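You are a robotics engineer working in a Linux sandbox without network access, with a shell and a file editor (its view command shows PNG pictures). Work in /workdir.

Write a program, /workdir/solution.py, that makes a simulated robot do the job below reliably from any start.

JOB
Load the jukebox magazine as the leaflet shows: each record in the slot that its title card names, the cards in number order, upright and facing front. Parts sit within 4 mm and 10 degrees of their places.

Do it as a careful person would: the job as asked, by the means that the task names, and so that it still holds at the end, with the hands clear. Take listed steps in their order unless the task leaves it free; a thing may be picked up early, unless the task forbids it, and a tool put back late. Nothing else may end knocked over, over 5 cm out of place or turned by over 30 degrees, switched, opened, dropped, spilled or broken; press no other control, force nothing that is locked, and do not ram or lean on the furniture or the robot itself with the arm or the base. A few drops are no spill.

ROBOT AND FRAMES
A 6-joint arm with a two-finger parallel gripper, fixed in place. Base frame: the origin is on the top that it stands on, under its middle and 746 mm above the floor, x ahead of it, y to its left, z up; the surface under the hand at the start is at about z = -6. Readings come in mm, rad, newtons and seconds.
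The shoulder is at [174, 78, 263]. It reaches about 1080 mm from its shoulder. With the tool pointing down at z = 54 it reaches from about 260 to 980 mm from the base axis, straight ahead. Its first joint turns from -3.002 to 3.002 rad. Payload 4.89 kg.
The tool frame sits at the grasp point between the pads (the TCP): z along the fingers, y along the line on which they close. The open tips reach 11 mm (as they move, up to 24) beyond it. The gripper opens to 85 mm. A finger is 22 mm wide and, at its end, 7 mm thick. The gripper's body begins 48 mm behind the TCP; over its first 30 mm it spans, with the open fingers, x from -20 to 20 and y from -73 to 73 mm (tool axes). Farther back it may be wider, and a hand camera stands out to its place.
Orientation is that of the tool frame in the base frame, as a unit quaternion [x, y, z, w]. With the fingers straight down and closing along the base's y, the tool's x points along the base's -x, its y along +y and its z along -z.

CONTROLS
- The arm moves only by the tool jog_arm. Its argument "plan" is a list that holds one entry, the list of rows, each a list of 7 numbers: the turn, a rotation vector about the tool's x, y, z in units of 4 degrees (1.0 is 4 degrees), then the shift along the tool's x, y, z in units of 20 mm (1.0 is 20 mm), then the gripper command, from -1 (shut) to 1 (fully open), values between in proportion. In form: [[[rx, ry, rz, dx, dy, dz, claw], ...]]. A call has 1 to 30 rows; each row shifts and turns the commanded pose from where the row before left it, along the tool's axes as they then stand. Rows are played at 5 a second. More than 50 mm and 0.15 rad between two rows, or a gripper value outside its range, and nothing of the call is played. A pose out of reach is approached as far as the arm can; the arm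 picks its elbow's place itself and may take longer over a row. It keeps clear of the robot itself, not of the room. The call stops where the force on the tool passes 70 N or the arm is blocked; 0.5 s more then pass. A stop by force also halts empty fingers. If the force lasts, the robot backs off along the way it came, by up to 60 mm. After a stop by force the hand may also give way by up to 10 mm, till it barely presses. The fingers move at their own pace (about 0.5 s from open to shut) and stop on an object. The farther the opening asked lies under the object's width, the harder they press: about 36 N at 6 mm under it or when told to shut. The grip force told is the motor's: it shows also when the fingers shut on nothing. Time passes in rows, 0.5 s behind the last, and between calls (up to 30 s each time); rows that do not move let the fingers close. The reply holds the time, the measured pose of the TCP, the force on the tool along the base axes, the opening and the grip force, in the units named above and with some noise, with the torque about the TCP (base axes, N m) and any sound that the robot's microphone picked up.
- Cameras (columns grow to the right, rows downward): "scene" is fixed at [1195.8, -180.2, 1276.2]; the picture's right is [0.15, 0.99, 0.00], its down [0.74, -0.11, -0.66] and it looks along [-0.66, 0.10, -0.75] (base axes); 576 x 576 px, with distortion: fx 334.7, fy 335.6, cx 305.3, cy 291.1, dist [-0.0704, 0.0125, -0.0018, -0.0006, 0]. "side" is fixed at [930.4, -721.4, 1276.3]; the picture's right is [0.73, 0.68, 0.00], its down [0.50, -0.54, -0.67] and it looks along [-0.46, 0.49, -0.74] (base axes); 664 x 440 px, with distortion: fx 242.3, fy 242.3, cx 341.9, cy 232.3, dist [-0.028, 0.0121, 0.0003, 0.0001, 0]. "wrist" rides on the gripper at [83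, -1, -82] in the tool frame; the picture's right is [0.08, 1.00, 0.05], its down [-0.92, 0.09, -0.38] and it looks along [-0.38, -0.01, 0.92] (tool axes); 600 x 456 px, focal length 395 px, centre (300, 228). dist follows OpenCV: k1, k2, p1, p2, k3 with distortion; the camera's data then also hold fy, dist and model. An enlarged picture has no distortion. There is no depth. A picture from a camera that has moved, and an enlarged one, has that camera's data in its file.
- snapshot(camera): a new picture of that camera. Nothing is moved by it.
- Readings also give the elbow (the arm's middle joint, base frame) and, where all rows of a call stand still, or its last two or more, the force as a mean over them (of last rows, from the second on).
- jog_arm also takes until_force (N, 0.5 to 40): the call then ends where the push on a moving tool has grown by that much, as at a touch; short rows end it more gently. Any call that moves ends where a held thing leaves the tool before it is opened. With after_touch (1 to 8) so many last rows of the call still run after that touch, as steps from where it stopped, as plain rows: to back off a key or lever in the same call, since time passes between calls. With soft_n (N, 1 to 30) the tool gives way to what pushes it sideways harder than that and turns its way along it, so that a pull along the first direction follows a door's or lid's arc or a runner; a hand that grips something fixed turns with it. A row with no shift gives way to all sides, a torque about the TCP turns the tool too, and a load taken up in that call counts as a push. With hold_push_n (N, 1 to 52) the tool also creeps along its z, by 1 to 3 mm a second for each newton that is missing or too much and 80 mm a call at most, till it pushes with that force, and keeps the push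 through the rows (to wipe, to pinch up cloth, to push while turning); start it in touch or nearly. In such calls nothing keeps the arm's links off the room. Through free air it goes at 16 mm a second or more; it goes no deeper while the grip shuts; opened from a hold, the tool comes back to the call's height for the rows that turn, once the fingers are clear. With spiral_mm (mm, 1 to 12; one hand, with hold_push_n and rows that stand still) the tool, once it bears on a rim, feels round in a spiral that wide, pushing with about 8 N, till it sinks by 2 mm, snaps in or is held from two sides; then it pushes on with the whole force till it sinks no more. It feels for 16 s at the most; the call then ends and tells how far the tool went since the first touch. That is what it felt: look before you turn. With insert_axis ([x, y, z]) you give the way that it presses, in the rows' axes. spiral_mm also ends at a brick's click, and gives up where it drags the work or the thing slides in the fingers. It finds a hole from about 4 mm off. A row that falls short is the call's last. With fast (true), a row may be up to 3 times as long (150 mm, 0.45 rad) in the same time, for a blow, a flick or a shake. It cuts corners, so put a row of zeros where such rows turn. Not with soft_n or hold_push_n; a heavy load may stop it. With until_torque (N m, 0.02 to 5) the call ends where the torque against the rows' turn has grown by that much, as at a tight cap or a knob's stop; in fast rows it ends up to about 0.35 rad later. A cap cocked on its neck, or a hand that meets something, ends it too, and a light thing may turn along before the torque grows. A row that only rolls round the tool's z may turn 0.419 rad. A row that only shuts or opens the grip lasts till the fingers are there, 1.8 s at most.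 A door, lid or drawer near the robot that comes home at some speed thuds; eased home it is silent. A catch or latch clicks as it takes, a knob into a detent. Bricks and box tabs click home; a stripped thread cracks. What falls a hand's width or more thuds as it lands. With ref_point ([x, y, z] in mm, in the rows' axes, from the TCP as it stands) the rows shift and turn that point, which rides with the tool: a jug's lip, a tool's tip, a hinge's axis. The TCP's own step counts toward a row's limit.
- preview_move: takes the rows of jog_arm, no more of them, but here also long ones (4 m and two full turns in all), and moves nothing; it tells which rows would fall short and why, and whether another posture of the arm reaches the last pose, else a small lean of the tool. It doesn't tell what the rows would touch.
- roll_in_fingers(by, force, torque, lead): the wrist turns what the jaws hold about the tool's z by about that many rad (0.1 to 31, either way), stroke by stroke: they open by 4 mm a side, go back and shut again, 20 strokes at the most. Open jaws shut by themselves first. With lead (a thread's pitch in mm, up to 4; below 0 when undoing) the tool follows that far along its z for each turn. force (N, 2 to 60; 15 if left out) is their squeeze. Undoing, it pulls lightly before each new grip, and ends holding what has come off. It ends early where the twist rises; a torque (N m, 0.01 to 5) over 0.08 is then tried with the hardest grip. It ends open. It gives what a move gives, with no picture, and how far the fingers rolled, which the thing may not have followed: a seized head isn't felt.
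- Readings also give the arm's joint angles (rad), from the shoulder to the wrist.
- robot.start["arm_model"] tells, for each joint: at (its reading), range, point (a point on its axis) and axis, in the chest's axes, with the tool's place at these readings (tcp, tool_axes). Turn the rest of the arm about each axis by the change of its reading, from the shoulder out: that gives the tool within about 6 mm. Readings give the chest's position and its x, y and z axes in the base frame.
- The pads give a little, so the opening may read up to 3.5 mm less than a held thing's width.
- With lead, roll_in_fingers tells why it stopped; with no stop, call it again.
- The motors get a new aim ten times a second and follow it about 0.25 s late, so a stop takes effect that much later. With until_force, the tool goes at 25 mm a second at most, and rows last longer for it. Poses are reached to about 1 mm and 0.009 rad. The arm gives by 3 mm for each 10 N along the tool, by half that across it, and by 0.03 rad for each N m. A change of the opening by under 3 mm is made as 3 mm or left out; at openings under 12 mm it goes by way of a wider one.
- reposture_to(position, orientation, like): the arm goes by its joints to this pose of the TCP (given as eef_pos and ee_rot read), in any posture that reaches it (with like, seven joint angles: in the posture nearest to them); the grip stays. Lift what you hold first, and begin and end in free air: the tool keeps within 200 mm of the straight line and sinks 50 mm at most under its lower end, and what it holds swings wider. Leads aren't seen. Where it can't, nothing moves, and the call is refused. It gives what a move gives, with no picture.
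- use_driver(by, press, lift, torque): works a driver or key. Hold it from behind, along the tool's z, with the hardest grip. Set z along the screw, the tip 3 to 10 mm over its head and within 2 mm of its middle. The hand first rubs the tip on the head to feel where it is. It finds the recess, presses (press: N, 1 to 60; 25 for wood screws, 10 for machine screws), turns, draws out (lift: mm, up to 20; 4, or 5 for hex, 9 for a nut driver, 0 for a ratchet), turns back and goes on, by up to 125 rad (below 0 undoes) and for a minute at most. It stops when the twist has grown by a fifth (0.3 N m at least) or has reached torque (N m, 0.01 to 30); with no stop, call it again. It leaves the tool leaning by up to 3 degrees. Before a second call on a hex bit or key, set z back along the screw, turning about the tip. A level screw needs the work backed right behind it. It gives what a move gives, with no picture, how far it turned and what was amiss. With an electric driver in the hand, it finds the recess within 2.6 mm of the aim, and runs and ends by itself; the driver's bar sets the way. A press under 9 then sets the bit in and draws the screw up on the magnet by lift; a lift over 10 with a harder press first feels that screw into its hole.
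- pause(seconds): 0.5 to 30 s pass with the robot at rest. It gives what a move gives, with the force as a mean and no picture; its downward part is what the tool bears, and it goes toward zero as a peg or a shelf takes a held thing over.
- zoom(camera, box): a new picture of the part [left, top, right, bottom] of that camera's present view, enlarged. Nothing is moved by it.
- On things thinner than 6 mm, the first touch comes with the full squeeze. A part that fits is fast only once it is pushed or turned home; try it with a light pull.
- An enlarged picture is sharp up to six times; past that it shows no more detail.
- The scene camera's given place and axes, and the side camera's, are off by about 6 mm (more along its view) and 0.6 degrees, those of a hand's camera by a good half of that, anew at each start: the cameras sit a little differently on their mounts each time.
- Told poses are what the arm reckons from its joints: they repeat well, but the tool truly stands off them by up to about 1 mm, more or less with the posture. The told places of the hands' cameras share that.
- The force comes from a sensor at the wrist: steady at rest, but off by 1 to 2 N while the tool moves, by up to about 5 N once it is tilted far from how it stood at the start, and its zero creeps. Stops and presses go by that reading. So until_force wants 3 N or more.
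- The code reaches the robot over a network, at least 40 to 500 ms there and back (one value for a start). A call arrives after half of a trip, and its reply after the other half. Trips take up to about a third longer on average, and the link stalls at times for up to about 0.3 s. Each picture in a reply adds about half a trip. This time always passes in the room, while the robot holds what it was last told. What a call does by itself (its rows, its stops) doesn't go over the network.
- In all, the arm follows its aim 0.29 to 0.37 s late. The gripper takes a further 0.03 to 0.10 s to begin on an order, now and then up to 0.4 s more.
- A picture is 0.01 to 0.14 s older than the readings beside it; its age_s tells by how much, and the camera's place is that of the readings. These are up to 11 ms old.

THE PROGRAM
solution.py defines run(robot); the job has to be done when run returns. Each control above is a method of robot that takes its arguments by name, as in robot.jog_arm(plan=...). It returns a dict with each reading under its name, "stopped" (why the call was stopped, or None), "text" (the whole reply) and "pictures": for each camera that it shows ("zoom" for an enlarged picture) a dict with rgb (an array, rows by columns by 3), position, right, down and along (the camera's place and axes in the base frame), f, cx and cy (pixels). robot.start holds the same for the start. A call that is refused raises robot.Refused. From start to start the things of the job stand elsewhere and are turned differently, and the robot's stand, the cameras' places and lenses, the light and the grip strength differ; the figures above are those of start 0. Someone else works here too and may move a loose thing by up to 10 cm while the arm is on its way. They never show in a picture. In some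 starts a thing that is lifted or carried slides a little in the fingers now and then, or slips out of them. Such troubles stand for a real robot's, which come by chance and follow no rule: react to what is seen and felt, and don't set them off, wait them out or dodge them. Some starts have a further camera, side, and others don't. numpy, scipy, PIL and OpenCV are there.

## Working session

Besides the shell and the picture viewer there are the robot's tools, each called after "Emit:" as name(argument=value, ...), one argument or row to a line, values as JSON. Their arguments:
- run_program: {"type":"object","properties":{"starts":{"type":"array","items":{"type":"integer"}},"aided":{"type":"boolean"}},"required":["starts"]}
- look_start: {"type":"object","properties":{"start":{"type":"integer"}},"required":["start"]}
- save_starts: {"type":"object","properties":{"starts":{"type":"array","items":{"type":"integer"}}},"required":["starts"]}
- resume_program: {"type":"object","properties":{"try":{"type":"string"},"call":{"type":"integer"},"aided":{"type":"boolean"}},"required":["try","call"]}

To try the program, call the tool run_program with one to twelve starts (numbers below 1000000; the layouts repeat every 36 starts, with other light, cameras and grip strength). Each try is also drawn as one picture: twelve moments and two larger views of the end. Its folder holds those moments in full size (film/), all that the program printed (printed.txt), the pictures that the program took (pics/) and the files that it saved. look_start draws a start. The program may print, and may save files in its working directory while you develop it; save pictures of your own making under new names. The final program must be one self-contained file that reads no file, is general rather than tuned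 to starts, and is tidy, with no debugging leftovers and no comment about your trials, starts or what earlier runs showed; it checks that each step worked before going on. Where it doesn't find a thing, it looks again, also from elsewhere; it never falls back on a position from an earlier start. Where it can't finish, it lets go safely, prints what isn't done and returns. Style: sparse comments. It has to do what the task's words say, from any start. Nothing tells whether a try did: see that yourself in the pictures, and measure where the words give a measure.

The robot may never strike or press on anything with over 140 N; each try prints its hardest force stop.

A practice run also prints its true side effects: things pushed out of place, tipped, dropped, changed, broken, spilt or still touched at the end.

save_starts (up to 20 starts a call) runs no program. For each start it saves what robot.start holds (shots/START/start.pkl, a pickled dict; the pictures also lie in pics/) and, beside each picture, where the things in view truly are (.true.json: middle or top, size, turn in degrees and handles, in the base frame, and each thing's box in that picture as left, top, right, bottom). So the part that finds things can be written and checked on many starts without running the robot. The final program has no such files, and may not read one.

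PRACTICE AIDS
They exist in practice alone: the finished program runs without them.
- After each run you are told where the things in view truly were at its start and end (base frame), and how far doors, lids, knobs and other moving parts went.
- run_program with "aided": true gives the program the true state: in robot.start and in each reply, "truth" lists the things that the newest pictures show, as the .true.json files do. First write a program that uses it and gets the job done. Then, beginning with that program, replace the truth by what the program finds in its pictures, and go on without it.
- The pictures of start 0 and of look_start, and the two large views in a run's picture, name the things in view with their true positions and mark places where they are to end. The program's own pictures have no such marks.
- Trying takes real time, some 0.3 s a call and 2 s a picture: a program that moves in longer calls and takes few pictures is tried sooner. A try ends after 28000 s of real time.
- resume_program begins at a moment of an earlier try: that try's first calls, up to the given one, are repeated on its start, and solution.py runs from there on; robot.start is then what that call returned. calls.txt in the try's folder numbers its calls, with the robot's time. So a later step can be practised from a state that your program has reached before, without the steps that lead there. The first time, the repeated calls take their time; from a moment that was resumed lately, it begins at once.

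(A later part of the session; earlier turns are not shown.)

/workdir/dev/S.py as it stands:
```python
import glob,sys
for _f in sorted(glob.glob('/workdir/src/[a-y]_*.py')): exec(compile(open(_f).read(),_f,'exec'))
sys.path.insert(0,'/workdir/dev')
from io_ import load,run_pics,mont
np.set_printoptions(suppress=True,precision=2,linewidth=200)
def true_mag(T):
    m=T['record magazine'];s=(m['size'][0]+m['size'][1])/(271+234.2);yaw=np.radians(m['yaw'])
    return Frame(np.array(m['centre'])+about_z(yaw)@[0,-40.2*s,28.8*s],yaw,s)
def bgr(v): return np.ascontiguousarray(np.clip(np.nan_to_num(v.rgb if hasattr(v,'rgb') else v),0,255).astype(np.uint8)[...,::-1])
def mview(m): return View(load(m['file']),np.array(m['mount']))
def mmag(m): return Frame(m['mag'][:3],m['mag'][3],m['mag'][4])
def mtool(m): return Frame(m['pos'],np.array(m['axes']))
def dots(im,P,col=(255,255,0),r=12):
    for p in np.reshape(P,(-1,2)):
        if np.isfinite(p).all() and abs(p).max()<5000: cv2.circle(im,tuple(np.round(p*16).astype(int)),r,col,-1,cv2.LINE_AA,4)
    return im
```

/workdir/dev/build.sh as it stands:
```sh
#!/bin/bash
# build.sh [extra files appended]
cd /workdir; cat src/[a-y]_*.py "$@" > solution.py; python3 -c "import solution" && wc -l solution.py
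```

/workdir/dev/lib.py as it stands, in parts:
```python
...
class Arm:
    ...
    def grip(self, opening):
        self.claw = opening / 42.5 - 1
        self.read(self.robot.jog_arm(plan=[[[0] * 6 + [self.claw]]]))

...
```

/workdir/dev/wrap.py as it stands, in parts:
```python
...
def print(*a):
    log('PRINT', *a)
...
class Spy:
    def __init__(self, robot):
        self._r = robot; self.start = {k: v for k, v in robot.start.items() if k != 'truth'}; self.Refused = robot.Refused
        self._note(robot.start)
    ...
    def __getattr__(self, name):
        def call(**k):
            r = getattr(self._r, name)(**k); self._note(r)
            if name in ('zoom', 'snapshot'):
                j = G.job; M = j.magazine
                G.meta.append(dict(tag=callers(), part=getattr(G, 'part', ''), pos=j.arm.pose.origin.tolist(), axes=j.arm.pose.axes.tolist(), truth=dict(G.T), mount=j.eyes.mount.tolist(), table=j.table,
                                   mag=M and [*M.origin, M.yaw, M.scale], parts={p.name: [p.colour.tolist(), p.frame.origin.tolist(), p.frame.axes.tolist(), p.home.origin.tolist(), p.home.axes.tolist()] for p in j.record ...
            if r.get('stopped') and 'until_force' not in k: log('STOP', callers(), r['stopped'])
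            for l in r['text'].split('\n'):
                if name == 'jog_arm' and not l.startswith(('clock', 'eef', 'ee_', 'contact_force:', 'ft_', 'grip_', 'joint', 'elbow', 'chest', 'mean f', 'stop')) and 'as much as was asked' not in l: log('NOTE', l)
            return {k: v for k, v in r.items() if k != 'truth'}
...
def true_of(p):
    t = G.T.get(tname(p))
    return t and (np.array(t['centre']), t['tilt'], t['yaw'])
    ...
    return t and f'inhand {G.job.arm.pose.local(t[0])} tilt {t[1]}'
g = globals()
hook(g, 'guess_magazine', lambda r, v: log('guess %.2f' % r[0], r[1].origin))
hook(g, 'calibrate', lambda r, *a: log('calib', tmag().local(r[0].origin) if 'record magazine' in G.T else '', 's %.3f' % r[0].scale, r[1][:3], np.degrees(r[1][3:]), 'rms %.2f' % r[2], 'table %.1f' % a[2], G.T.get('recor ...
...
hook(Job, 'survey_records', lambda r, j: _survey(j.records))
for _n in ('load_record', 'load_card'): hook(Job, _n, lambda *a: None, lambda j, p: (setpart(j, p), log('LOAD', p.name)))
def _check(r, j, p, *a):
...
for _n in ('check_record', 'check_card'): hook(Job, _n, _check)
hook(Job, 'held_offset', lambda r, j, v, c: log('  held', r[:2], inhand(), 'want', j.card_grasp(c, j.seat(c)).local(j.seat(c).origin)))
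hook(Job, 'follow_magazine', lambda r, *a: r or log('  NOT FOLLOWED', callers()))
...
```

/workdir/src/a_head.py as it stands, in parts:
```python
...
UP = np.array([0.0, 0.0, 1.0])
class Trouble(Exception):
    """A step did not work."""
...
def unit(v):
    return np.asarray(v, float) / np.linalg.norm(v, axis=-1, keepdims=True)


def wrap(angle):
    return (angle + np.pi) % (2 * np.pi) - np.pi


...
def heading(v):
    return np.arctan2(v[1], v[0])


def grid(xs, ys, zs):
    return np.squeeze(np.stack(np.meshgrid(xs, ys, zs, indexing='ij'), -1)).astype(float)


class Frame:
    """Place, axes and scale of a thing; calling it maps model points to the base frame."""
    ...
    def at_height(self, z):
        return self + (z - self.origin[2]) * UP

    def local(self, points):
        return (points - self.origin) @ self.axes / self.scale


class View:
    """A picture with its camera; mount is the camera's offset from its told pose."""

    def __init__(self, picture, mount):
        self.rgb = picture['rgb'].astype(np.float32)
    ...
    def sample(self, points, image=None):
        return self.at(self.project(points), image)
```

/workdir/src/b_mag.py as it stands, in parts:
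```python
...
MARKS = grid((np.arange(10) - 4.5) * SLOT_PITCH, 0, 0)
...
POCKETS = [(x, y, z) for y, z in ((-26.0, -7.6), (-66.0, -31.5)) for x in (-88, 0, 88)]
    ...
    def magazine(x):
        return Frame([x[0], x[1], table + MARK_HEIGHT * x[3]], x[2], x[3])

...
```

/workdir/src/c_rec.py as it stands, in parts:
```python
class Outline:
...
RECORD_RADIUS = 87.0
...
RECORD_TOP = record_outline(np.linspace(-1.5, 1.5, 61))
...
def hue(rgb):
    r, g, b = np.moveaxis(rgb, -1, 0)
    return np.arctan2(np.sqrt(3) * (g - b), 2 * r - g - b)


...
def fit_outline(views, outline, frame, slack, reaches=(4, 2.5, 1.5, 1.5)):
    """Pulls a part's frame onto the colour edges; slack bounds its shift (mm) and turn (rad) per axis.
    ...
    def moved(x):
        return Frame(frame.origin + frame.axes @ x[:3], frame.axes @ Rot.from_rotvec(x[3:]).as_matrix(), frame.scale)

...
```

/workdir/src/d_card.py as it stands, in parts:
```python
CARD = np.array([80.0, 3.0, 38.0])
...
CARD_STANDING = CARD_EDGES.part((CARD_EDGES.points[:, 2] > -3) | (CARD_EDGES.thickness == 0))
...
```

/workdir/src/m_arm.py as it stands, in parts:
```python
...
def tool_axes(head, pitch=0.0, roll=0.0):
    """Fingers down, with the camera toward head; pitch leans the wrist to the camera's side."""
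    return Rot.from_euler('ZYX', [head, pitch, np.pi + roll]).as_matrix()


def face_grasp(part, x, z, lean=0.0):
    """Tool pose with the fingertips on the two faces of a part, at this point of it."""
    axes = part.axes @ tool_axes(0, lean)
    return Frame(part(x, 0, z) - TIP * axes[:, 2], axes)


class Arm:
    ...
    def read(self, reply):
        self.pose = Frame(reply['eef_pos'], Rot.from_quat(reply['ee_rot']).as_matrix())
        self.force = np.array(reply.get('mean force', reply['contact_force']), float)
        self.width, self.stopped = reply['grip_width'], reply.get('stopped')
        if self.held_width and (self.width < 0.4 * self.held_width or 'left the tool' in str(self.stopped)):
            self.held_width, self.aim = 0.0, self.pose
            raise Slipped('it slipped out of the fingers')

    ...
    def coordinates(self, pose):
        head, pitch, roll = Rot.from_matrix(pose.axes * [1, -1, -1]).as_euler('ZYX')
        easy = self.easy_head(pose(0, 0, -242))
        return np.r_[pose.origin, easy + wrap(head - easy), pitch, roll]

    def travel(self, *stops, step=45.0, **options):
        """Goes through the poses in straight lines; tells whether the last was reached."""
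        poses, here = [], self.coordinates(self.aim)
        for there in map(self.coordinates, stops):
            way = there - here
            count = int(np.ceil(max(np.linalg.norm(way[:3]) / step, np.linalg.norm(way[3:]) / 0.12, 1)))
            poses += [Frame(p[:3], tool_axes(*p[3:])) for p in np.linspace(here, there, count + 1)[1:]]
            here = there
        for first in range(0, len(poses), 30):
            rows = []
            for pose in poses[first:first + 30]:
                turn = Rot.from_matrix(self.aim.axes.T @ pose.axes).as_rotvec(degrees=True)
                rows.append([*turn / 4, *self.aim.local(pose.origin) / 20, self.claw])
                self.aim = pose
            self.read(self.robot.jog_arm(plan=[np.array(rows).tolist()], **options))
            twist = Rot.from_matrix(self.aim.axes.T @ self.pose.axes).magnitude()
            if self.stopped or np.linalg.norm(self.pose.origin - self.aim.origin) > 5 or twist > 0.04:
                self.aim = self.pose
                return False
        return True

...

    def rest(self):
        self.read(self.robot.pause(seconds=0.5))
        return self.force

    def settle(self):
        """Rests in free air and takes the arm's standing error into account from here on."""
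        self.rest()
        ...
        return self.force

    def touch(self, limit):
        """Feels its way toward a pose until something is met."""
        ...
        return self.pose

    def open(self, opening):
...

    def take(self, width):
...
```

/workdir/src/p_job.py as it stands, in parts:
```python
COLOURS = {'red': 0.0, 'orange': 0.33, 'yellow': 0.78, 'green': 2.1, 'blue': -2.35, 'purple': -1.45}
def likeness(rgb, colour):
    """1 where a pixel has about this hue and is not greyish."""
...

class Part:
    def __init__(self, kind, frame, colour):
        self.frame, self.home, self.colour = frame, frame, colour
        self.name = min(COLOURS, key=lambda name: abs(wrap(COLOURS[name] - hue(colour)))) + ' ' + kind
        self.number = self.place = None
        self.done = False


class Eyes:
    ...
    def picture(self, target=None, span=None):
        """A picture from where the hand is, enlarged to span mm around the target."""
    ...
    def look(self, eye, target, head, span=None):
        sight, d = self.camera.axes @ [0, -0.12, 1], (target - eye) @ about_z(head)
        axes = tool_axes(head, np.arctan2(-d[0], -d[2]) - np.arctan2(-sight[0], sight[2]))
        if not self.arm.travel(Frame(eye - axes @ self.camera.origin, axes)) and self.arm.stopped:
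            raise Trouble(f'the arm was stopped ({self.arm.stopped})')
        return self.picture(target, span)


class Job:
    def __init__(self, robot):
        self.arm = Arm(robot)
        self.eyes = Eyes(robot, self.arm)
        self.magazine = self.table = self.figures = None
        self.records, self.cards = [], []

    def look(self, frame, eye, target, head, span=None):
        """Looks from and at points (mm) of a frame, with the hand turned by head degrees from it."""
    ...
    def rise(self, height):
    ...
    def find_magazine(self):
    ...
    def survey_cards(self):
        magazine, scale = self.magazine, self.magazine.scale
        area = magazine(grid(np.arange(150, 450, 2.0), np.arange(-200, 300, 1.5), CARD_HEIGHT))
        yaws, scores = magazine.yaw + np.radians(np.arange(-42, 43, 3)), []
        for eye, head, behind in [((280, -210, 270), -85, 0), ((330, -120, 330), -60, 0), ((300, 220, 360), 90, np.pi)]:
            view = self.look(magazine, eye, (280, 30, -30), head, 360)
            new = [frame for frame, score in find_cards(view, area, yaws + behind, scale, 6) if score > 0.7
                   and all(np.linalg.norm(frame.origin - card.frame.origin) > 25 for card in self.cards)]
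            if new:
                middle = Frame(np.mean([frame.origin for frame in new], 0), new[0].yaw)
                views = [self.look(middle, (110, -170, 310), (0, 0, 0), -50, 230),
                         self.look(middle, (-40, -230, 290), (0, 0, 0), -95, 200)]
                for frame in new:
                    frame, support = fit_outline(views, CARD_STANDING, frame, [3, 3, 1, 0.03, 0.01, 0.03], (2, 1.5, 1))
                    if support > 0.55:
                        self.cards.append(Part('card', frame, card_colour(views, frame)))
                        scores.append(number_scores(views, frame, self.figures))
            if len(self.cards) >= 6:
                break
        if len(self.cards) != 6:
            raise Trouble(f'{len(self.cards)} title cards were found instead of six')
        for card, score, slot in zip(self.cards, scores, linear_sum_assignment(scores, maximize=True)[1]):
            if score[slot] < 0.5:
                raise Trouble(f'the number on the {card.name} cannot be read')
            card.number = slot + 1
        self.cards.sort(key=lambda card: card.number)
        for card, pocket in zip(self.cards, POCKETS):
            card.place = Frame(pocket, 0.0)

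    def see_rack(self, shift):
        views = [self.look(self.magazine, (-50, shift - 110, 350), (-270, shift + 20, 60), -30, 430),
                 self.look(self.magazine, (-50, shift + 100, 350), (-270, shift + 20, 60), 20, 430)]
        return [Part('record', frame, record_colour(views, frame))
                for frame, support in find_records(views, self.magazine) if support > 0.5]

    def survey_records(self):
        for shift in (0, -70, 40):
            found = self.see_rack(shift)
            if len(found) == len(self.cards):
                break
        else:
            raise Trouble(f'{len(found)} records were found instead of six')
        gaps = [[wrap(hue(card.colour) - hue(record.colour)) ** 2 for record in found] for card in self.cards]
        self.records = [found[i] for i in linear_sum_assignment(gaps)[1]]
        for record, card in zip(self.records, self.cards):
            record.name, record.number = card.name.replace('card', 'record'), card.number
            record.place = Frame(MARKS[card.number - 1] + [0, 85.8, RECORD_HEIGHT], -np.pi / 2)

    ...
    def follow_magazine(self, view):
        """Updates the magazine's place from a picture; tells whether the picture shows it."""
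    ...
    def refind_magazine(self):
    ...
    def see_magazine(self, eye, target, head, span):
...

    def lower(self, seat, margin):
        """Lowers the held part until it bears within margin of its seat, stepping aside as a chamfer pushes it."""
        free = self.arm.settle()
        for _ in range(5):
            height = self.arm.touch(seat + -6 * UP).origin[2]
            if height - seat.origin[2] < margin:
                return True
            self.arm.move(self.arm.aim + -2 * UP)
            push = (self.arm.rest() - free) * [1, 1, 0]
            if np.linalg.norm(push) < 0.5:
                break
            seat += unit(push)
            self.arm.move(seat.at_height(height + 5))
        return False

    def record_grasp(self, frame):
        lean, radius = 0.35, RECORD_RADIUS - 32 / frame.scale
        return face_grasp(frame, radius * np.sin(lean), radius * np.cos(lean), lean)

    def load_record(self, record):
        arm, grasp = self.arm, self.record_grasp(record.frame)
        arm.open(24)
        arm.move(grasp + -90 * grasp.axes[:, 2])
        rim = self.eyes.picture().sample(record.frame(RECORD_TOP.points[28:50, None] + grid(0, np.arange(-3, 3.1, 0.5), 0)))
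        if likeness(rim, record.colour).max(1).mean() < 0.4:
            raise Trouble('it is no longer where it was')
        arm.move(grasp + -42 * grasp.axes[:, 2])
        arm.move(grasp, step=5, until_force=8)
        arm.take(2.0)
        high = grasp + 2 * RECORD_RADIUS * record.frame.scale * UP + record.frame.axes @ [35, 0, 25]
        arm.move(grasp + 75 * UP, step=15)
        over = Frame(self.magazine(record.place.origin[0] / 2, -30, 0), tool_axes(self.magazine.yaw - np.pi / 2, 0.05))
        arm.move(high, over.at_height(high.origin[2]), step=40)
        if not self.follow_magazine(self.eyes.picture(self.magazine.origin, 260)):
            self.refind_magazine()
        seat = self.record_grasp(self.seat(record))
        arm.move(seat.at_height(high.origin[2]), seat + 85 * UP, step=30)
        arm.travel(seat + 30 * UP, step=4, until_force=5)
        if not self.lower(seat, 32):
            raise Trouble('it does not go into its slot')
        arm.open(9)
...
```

View /workdir/dev/m1.png

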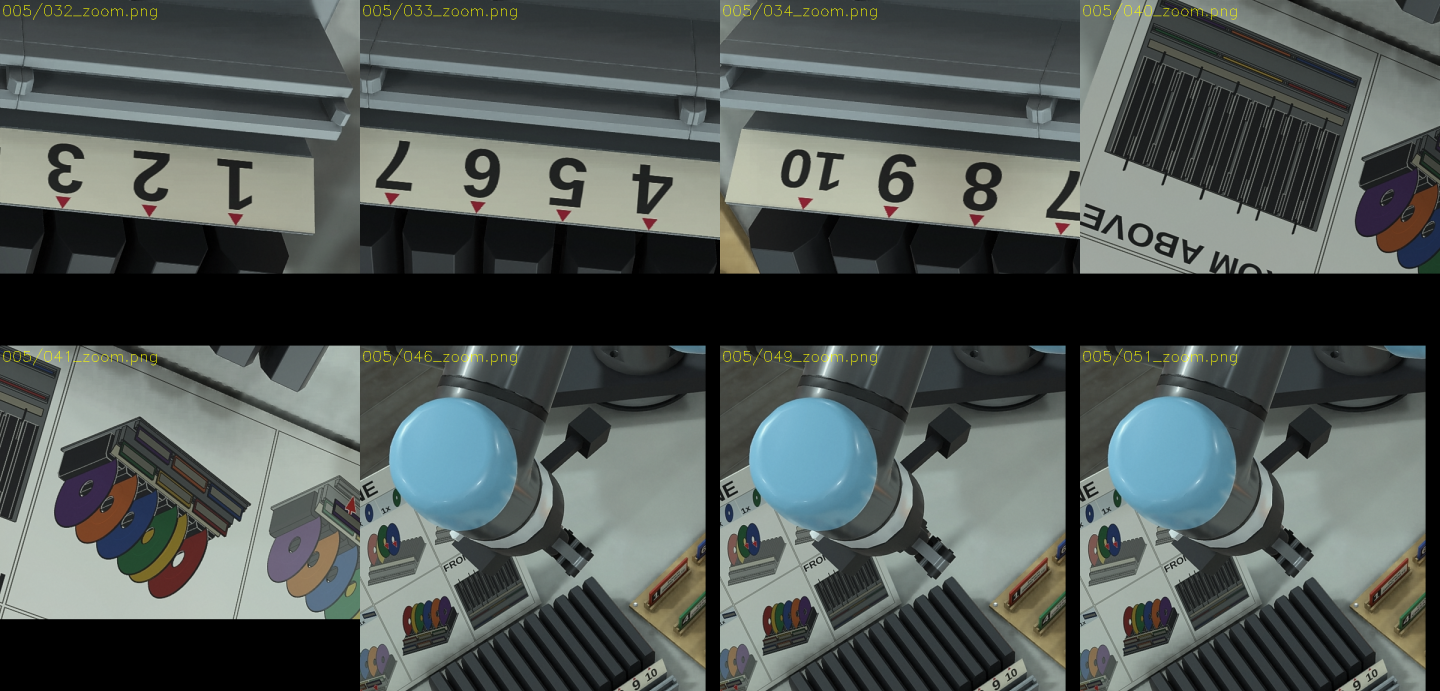

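```bash
cd /workdir && cat > src/k_room.py <<'E'


def boxes(frame, *extents):
    """Boxes given as (x0, x1, y0, y1, z0, z1) in a frame; each becomes its centre and three half edges."""
    extents = np.reshape(extents, (-1, 3, 2))
    halves = frame.scale * np.ptp(extents, axis=2)[..., None] / 2 * frame.axes.T
    return np.concatenate([frame(extents.mean(2)).reshape(-1, 1, 3), halves], 1)


def clearance(some, others):
    """The smallest gap between two sets of boxes, negative where they overlap."""
    a, b = np.broadcast_arrays(some[:, None], others)
    edges = np.concatenate([a[..., 1:, :], b[..., 1:, :]], 2)
    across = np.cross(a[..., 1:, None, :], b[..., None, 1:, :]).reshape(a.shape[:2] + (9, 3))
    axes = unit(np.concatenate([edges, across], 2) + 1e-9).swapaxes(2, 3)
    return (abs((a - b)[..., :1, :] @ axes)[:, :, 0] - abs(edges @ axes).sum(2)).max(2).min()


def tip_reach(opening):
    """How far the fingertips reach beyond the TCP."""
    return np.sqrt(57 ** 2 - (opening / 2 - 5) ** 2) - 33


def hand_boxes(pose, opening):
    y, z = opening / 2, tip_reach(opening)
    finger = np.array([(-11, 11, y, y + 6.5, z - 7, z), (-11, 11, y, y + 13.5, z - 38, z - 7),
                       (-13.5, 13.5, y, y + 32, z - 52, z - 38), (-13.5, 13.5, y, 52 + y / 2, -48, z - 52),
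                       (-13.5, 13.5, 0, 64 + y / 5, -78, -48)])
    body = [(-20, 20, -42, 42, -82, -48), (-58, 40, -38, 38, -190, -82), (40, 106, -16, 16, -118, -76), (-60, 60, -60, 60, -300, -190)]
    return boxes(pose, *finger, *finger * [1, 1, -1, -1, 1, 1], *body)


def record_boxes(frame):
    turns = Rot.from_rotvec(grid(0, np.arange(4) * np.pi / 4, 0)).as_matrix()
    return np.vstack([boxes(Frame(frame.origin, frame.axes @ turn, frame.scale), (-87, 87, -1, 1, -36, 36)) for turn in turns])
E
python3 - <<'E'
import re
p='/workdir/src/m_arm.py'; s=open(p).read()
a=s.index("    def travel(self"); b=s.index("    def rest(self")
s=s[:a]+'''    def path(self, stops, step):
        """The poses from the present aim through the stops, and the rows that lead to them."""
        poses, here = [self.aim], self.coordinates(self.aim)
        for there in map(self.coordinates, stops):
            way = there - here
            count = int(np.ceil(max(np.linalg.norm(way[:3]) / step, np.linalg.norm(way[3:]) / 0.12, 1)))
            poses += [Frame(p[:3], tool_axes(*p[3:])) for p in np.linspace(here, there, count + 1)[1:]]
            here = there
        rows = [[*Rot.from_matrix(a.axes.T @ b.axes).as_rotvec(degrees=True) / 4, *a.local(b.origin) / 20, self.claw]
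                for a, b in zip(poses, poses[1:])]
        return poses[1:], np.array(rows).tolist()

    def reaches(self, *stops):
        rows = [[*Rot.from_matrix(a.axes.T @ b.axes).as_rotvec(degrees=True) / 4, *a.local(b.origin) / 20, self.claw]
                for a, b in zip((self.aim,) + stops, stops)]
        return 'would fall short' not in self.robot.preview_move(plan=[np.array(rows).tolist()])['text']

    def travel(self, *stops, step=45.0, **options):
        """Goes through the poses in straight lines; tells whether the last was reached."""
        poses, rows = self.path(stops, step)
        for first in range(0, len(rows), 30):
            self.aim = poses[first:first + 30][-1]
            self.read(self.robot.jog_arm(plan=[rows[first:first + 30]], **options))
            twist = Rot.from_matrix(self.aim.axes.T @ self.pose.axes).magnitude()
            if self.stopped or np.linalg.norm(self.pose.origin - self.aim.origin) > 5 or twist > 0.04:
                self.aim = self.pose
                return False
        return True

    def move(self, *stops, **options):
        if not self.travel(*stops, **options):
            raise Trouble(f'the arm did not get there ({self.stopped or "out of reach"})')

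    def fly(self, pose):
        """Goes as near to a pose in free air as it can, swinging wide if the robot's own body is in the way."""
        if not self.travel(pose) and not self.stopped:
            wide = self.aim + 110 * unit((self.aim.origin - self.pivot) * [1, 1, 0])
            self.travel(wide, Frame(wide.origin, pose.axes), pose)
        if self.stopped:
            raise Trouble(f'the arm was stopped ({self.stopped})')

'''+s[b:]
open(p,'w').write(s)

p='/workdir/src/p_job.py'; s=open(p).read()
s=s.replace('''        if not self.arm.travel(Frame(eye - axes @ self.camera.origin, axes)) and self.arm.stopped:
            raise Trouble(f'the arm was stopped ({self.arm.stopped})')
''','''        self.arm.fly(Frame(eye - axes @ self.camera.origin, axes))
''')
s=s.replace('''    def __init__(self, kind, frame, colour):
        self.frame, self.home, self.colour = frame, frame, colour
        self.name = min(COLOURS, key=lambda name: abs(wrap(COLOURS[name] - hue(colour)))) + ' ' + kind
        self.number = self.place = None
''','''    def __init__(self, frame, colour):
        self.frame, self.home, self.colour = frame, frame, colour
        self.name = self.number = self.place = self.grip = None
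''').replace("Part('card', ","Part(").replace("Part('record', ","Part(")
s=s.replace('''        for card, pocket in zip(self.cards, POCKETS):
            card.place = Frame(pocket, 0.0)
''','''        for card, pocket, i in zip(self.cards, POCKETS, match_hues(self.cards, COLOURS.values())):
            card.place, card.name = Frame(pocket, 0.0), list(COLOURS)[i] + ' card'
        along = sum(card.home.axes[:, 0] * np.sign(card.home.axes[:, 0] @ magazine.axes[:, 0]) for card in self.cards)
        self.holder = Frame(np.mean([card.home.origin for card in self.cards], 0), heading(along), scale).at_height(self.table)
        self.bench = Frame(self.holder(0, -190, 0), self.holder.axes, scale)
''')
s=s.replace('''        gaps = [[wrap(hue(card.colour) - hue(record.colour)) ** 2 for record in found] for card in self.cards]
        self.records = [found[i] for i in linear_sum_assignment(gaps)[1]]
''','''        self.records = [found[i] for i in match_hues(self.cards, [hue(record.colour) for record in found])]
''')
s=s.replace('''class Part:''','''def match_hues(parts, hues):
    return linear_sum_assignment([[wrap(hue(part.colour) - other) ** 2 for other in hues] for part in parts])[1]


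class Part:''')
s=s.replace("self.magazine = self.table = self.figures = None","self.magazine = self.table = self.figures = self.holder = self.bench = None")
a=s.index("    def lower(self")
s=s[:a]+'''    def lower(self, seat, margin):
        """Lowers the held part until it bears within margin of its seat, stepping aside as a chamfer pushes it."""
        arm = self.arm
        free = arm.settle()
        for _ in range(6):
            height = arm.touch(seat + -6 * UP).origin[2]
            if height - seat.origin[2] < margin:
                return True
            arm.move(arm.aim + -2.5 * UP)
            push = arm.rest() - free
            if np.hypot(*push[:2]) > 1.2:
                seat += 0.8 * unit(push * [1, 1, 0])
                arm.move(seat.at_height(height + 3))
            elif push[2] > 3:
                break
        return False

    def record_grasp(self, frame):
        lean, radius = 0.35, RECORD_RADIUS - 32 / frame.scale
        return face_grasp(frame, radius * np.sin(lean), radius * np.cos(lean), lean)

    def fetch_record(self, record):
        arm, grasp = self.arm, self.record_grasp(record.frame)
        arm.open(24)
        arm.fly(grasp + -90 * grasp.axes[:, 2])
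        rim = self.eyes.picture().sample(record.frame(RECORD_TOP.points[28:50, None] + grid(0, np.arange(-3, 3.1, 0.5), 0)))
        if likeness(rim, record.colour).max(1).mean() < 0.4:
            raise Trouble('it is no longer where it was')
        arm.move(grasp + -42 * grasp.axes[:, 2])
        arm.move(grasp, step=5, until_force=8)
        arm.take(2.0)

    def insert_record(self, record):
        arm = self.arm
        height = self.record_grasp(self.seat(record) + 2 * RECORD_RADIUS * self.magazine.scale * UP).origin[2] + 45
        over = Frame(self.magazine(record.place.origin[0] / 2, -30, 0), tool_axes(self.magazine.yaw - np.pi / 2, 0.05))
        arm.move(*(arm.aim + lift * UP for lift in (10, 25, 45, 70)), arm.aim.at_height(height), over.at_height(height), step=40)
        if not self.follow_magazine(self.eyes.picture(self.magazine.origin, 260)):
            self.refind_magazine()
        seat = self.record_grasp(self.seat(record))
        arm.move(seat.at_height(height), seat + 100 * UP, step=30)
        arm.travel(seat + 25 * UP, step=4, until_force=5)
        if not self.lower(seat, 42):
            raise Trouble('it does not go into its slot')
        arm.open(9)
        arm.move(arm.aim + -45 * seat.axes[:, 2], step=15)

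    def check_record(self, record):
        x = record.place.origin[0]
        self.rise(self.magazine(0, 0, 200)[2])
        self.arm.open(85)
        view = self.see_magazine((x / 2 + 130, -130, 320), (x / 2, 40, 50), -50, 300)
        seat = self.seat(record)
        frame, support = fit_outline([view], RECORD_TOP, seat, [5, 5, 0.05, 0.005, 1e-4, 0.005], (6, 4, 2.5, 1.5))
        record.frame = frame
        record.done = support > 0.5 and (abs(seat.local(frame.origin)) < [4, 7, 4]).all()

    def card_grasp(self, frame, grip):
        return face_grasp(frame, grip[0], CARD[2] / 2 - 16 / frame.scale, grip[1])

    def card_grips(self, card):
        """Grips (place along the card, lean) with which the hand, wider than the rails, passes between the records."""
        records = np.vstack([record_boxes(self.seat(record)) for record in self.records])
        grips = [(x, lean) for lean in sorted(np.arange(-5, 4) * 0.08, key=abs) for x in (CARD[0] / 6, -CARD[0] / 6)]
        return sorted(grips, key=lambda grip: -min(6, clearance(hand_boxes(self.card_grasp(self.seat(card), grip), 10), records)))

    def fetch_card(self, card):
        arm, frame = self.arm, card.frame
        arm.open(20)
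        arm.fly(self.card_grasp(frame, (0, -0.2)).at_height(self.magazine(0, 0, 170)[2]))
        for card.grip in self.card_grips(card):
            grasp = self.card_grasp(frame, card.grip)
            if arm.reaches(grasp + 45 * UP, grasp + -5 * UP):
                break
        arm.move(grasp + 45 * UP)
        edge = self.eyes.picture().sample(frame(grid(np.arange(0, 38, 2), np.arange(-3, 3.1, 0.5), CARD[2] / 2)))
        if likeness(edge, card.colour).max(1).mean() < 0.4:
            raise Trouble('it is no longer where it was')
        arm.move(grasp, step=4, until_force=8)
        arm.take(3.0)

    def held_offset(self, view, card):
        """How far the held card's near end is from where the grip should have it, along and across the card."""
        seat = self.seat(card)
        held = seat.carried(self.card_grasp(seat, card.grip), self.arm.pose)
        xs, ys = np.arange(-12, 12, 0.2), np.arange(-4, 4.1, 0.2)
        like = likeness(view.sample(held(grid(xs + CARD[0] / 2, ys, -CARD[2] / 2))), card.colour)
        width = like.sum(1) * 0.2
        end = np.cumsum(np.minimum(width, 2.4) - 1.2).argmax()
        profile = like[max(end - 25, 0):end + 1].sum(0) + 1e-6
        return np.array([xs[end], profile @ ys / profile.sum(), 0])

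    def carry_height(self, frame):
        return frame.at_height(self.holder(0, 0, 85)[2])

    def regrip(self, card, grip):
        """Stands the card on the table, which levels it, and shifts the loosened fingers to the grip."""
        arm, stand = self.arm, self.bench + CARD[2] / 2 * self.bench.scale * UP
        old, new = self.card_grasp(stand, card.grip), self.card_grasp(stand, grip)
        high = self.card_grasp(self.carry_height(stand), card.grip)
        arm.move(arm.aim.at_height(high.origin[2]), high, old + 28 * UP, step=25)
        arm.touch(old + -6 * UP)
        arm.open(8)
        arm.move(new, step=4, until_force=8)
        arm.take(3.0)

    def insert_card(self, card):
        arm = self.arm
        height = self.card_grasp(self.carry_height(self.bench), card.grip).origin[2]
        axes = tool_axes(self.magazine.yaw, card.grip[1])
        out = Frame(self.magazine(self.magazine.local(arm.aim.origin)[0], -125, 0), axes)
        station = Frame(self.magazine(10, -125, 0), tool_axes(self.magazine.yaw, 0, 0.27))
        arm.move(arm.aim + 8 * UP, arm.aim + 20 * UP, *(pose.at_height(height) for pose in (arm.aim, out, station)), step=35)
        if not self.follow_magazine(self.eyes.picture()):
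            self.refind_magazine()
            arm.move(Frame(self.magazine(0, -125, 310), axes), Frame(self.magazine(0, -125, 0), axes).at_height(height))
        hover = self.card_grasp(self.seat(card), card.grip).at_height(height)
        arm.move(hover + -50 * self.magazine.axes[:, 1], hover, step=25)
        view = self.eyes.picture()
        self.follow_magazine(view)
        offset = self.held_offset(view, card)
        seat = self.card_grasp(self.seat(card), card.grip) + self.magazine.axes @ (offset * [0, -1, 0])
        if abs(offset[0]) < 3:
            arm.travel(seat + 15 * UP, step=4, until_force=5)
            if self.lower(seat, 3.5):
                arm.open(10)
                arm.move(arm.aim + 22 * UP, step=7)
                return
        arm.move(hover, hover + -50 * self.magazine.axes[:, 1], step=20)
        self.regrip(card, card.grip)
        raise Trouble('it had shifted in the fingers')

    def check_card(self, card):
        x, y, _ = card.place.origin
        self.rise(self.magazine(0, 0, 170)[2])
        self.arm.open(85)
        view = self.see_magazine((x / 2 + 110, -190, 240), (x / 2, -25, -10), -55, 200)
        seat = self.seat(card)
        frame, support = fit_outline([view], CARD_STANDING, seat, [3, 3, 0.3, 0.2, 0.02, 0.02], (2.5, 2, 1.5, 1))
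        card.frame = frame
        card.done = support > 0.7 and np.linalg.norm(frame.origin - seat.origin) < 3 and abs(frame.axes[2, 1]) < 0.13

    def run(self):
        self.find_magazine()
        self.survey_cards()
        self.survey_records()
        for parts, fetch, insert, check in [(self.records, self.fetch_record, self.insert_record, self.check_record),
                                            (self.cards, self.fetch_card, self.insert_card, self.check_card)]:
            for part in parts:
                for _ in range(3):
                    try:
                        if not self.arm.held_width:
                            fetch(part)
                        insert(part)
                        check(part)
                        break
                    except Trouble as trouble:
                        print(part.name, trouble)
                        if not self.arm.held_width:
                            break
                if not part.done:
                    self.lost(part)

    def lost(self, part):
        pass


def run(robot):
    Job(robot).run()
'''
open(p,'w').write(s)

p='/workdir/src/a_head.py'; s=open(p).read()
s=s.replace('''        return (points - self.origin) @ self.axes / self.scale
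''','''        return (points - self.origin) @ self.axes / self.scale

    def carried(self, before, after):
        """Where this frame is once the frame that it rides on has moved."""
        turn = after.axes @ before.axes.T
        return Frame(after.origin + turn @ (self.origin - before.origin), turn @ self.axes, self.scale)
''')
open(p,'w').write(s)

p='/workdir/dev/wrap.py'; s=open(p).read()
s=s.replace("('load_record', 'load_card')","('fetch_record', 'fetch_card')").replace("j.card_grasp(c, j.seat(c))","j.card_grasp(j.seat(c), c.grip)")
s=s.replace("parts={p.name: [","holder=j.holder and [*j.holder.origin, j.holder.yaw, j.holder.scale], grip=getattr(getattr(G, 'p', None), 'grip', None), parts={str(p.name): [")
s=s.replace("g = globals()\n",'''def _lost(j, part):
    here = Frame(j.arm.pose.at_height(j.table).origin, j.holder.yaw)
    j.arm.open(10); j.rise(300); j.arm.open(85)
    j.look(here, (0, -110, 500), (0, 0, 0), -90)
    j.eyes.picture()
    here = Frame(true_of(part)[0], j.holder.yaw)
    if here.origin[2] > -50:
        for eye, head in (((-90, -50, 340), -70), ((0, -170, 300), -90), ((130, -50, 330), -45)): j.look(here, eye, (0, 0, 0), head, 170 if 'card' in part.name else 300)
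Job.lost = _lost
g = globals()
''')
open(p,'w').write(s)
E
dev/build.sh dev/wrap.py && python3 - <<'E'
exec(open('/workdir/dev/S.py').read())
j=Job.__new__(Job)
import time
for sc in (0.92,1,1.08):
    j.magazine=Frame([500,0,60*sc],1.0,sc)
    j.records=[Part(None,None) for _ in range(6)]
    for r,n in zip(j.records,(1,3,4,6,8,10)): r.place=Frame(MARKS[n-1]+[0,85.8,41],-np.pi/2)
    t=time.time()
    for p in POCKETS:
        c=Part(None,None);c.place=Frame(p,0.)
        g=j.card_grips(c); recs=np.vstack([record_boxes(j.seat(r)) for r in j.records])
        print(sc,p,[(round(a),round(b,2),round(clearance(hand_boxes(j.card_grasp(j.seat(c),(a,b)),10),recs),1)) for a,b in g[:3]].__repr__().replace('np.float64',''))
    print(time.time()-t)
E
```

```text
1006 solution.py
0.92 (-88, -26.0, -7.6) [(13, (-0.08), (-1.6)), (-13, (0.16), (-3.1)), (-13, (-0.4), (-4.7))]
0.92 (0, -26.0, -7.6) [(-13, (0.0), (-0.1)), (13, (0.24), (-3.8)), (-13, (0.08), (-5.3))]
0.92 (88, -26.0, -7.6) [(-13, (0.08), (-1.6)), (13, (-0.16), (-3.1)), (-13, (0.16), (-5.8))]
0.92 (-88, -66.0, -31.5) [(-13, (-0.4), (5.1)), (13, (-0.08), (4.9)), (-13, (0.16), (3.4))]
0.92 (0, -66.0, -31.5) [(-13, (0.0), (6.4)), (13, (0.24), (4.3)), (13, (-0.24), (1.9))]
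0.92 (88, -66.0, -31.5) [(-13, (0.08), (4.9)), (13, (-0.16), (3.4)), (-13, (-0.4), (1.2))]
0.06725907325744629
1 (-88, -26.0, -7.6) [(13, (-0.08), (-0.5)), (-13, (0.16), (-2.6)), (13, (-0.16), (-3.8))]
1 (0, -26.0, -7.6) [(-13, (0.0), (1.7)), (-13, (0.08), (-3.6)), (13, (0.24), (-3.7))]
1 (88, -26.0, -7.6) [(-13, (0.08), (-0.5)), (13, (-0.16), (-2.6)), (-13, (0.16), (-3.8))]
1 (-88, -66.0, -31.5) [(-13, (-0.4), (7.9)), (13, (-0.08), (6.0)), (-13, (0.16), (3.8))]
1 (0, -66.0, -31.5) [(-13, (0.0), (8.2)), (13, (0.24), (4.3)), (13, (-0.32), (3.4))]
1 (88, -66.0, -31.5) [(-13, (0.08), (6.0)), (13, (-0.16), (3.8)), (13, (-0.24), (3.0))]
0.06274557113647461
1.08 (-88, -26.0, -7.6) [(13, (-0.08), (0.6)), (-13, (0.24), (-1.1)), (13, (-0.16), (-1.7))]
1.08 (0, -26.0, -7.6) [(-13, (0.0), (3.4)), (-13, (0.08), (-2.0)), (13, (0.24), (-3.7))]
1.08 (88, -26.0, -7.6) [(-13, (0.08), (0.6)), (13, (-0.24), (-1.1)), (-13, (0.16), (-1.7))]
1.08 (-88, -66.0, -31.5) [(13, (-0.08), (7.1)), (-13, (0.24), (6.2)), (-13, (-0.4), (7.3))]
1.08 (0, -66.0, -31.5) [(-13, (0.0), (9.9)), (13, (-0.32), (7.3)), (13, (0.24), (5.0))]
1.08 (88, -66.0, -31.5) [(-13, (0.08), (7.1)), (13, (-0.24), (6.2)), (-13, (0.16), (5.3))]
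0.06293535232543945
```

```bash
cd /workdir && sed -i 's/(-20, 20, -42, 42, -82, -48), (-58, 40, -38, 38, -190, -82)/(-20, 20, -38, 38, -190, -48), (-58, 40, -32, 32, -190, -82)/' src/k_room.py && sed -i 's/np.arange(-5, 4) \* 0.08/np.arange(-8, 5) * 0.05/' src/p_job.py && dev/build.sh dev/wrap.py
```

```text
1006 solution.py
```

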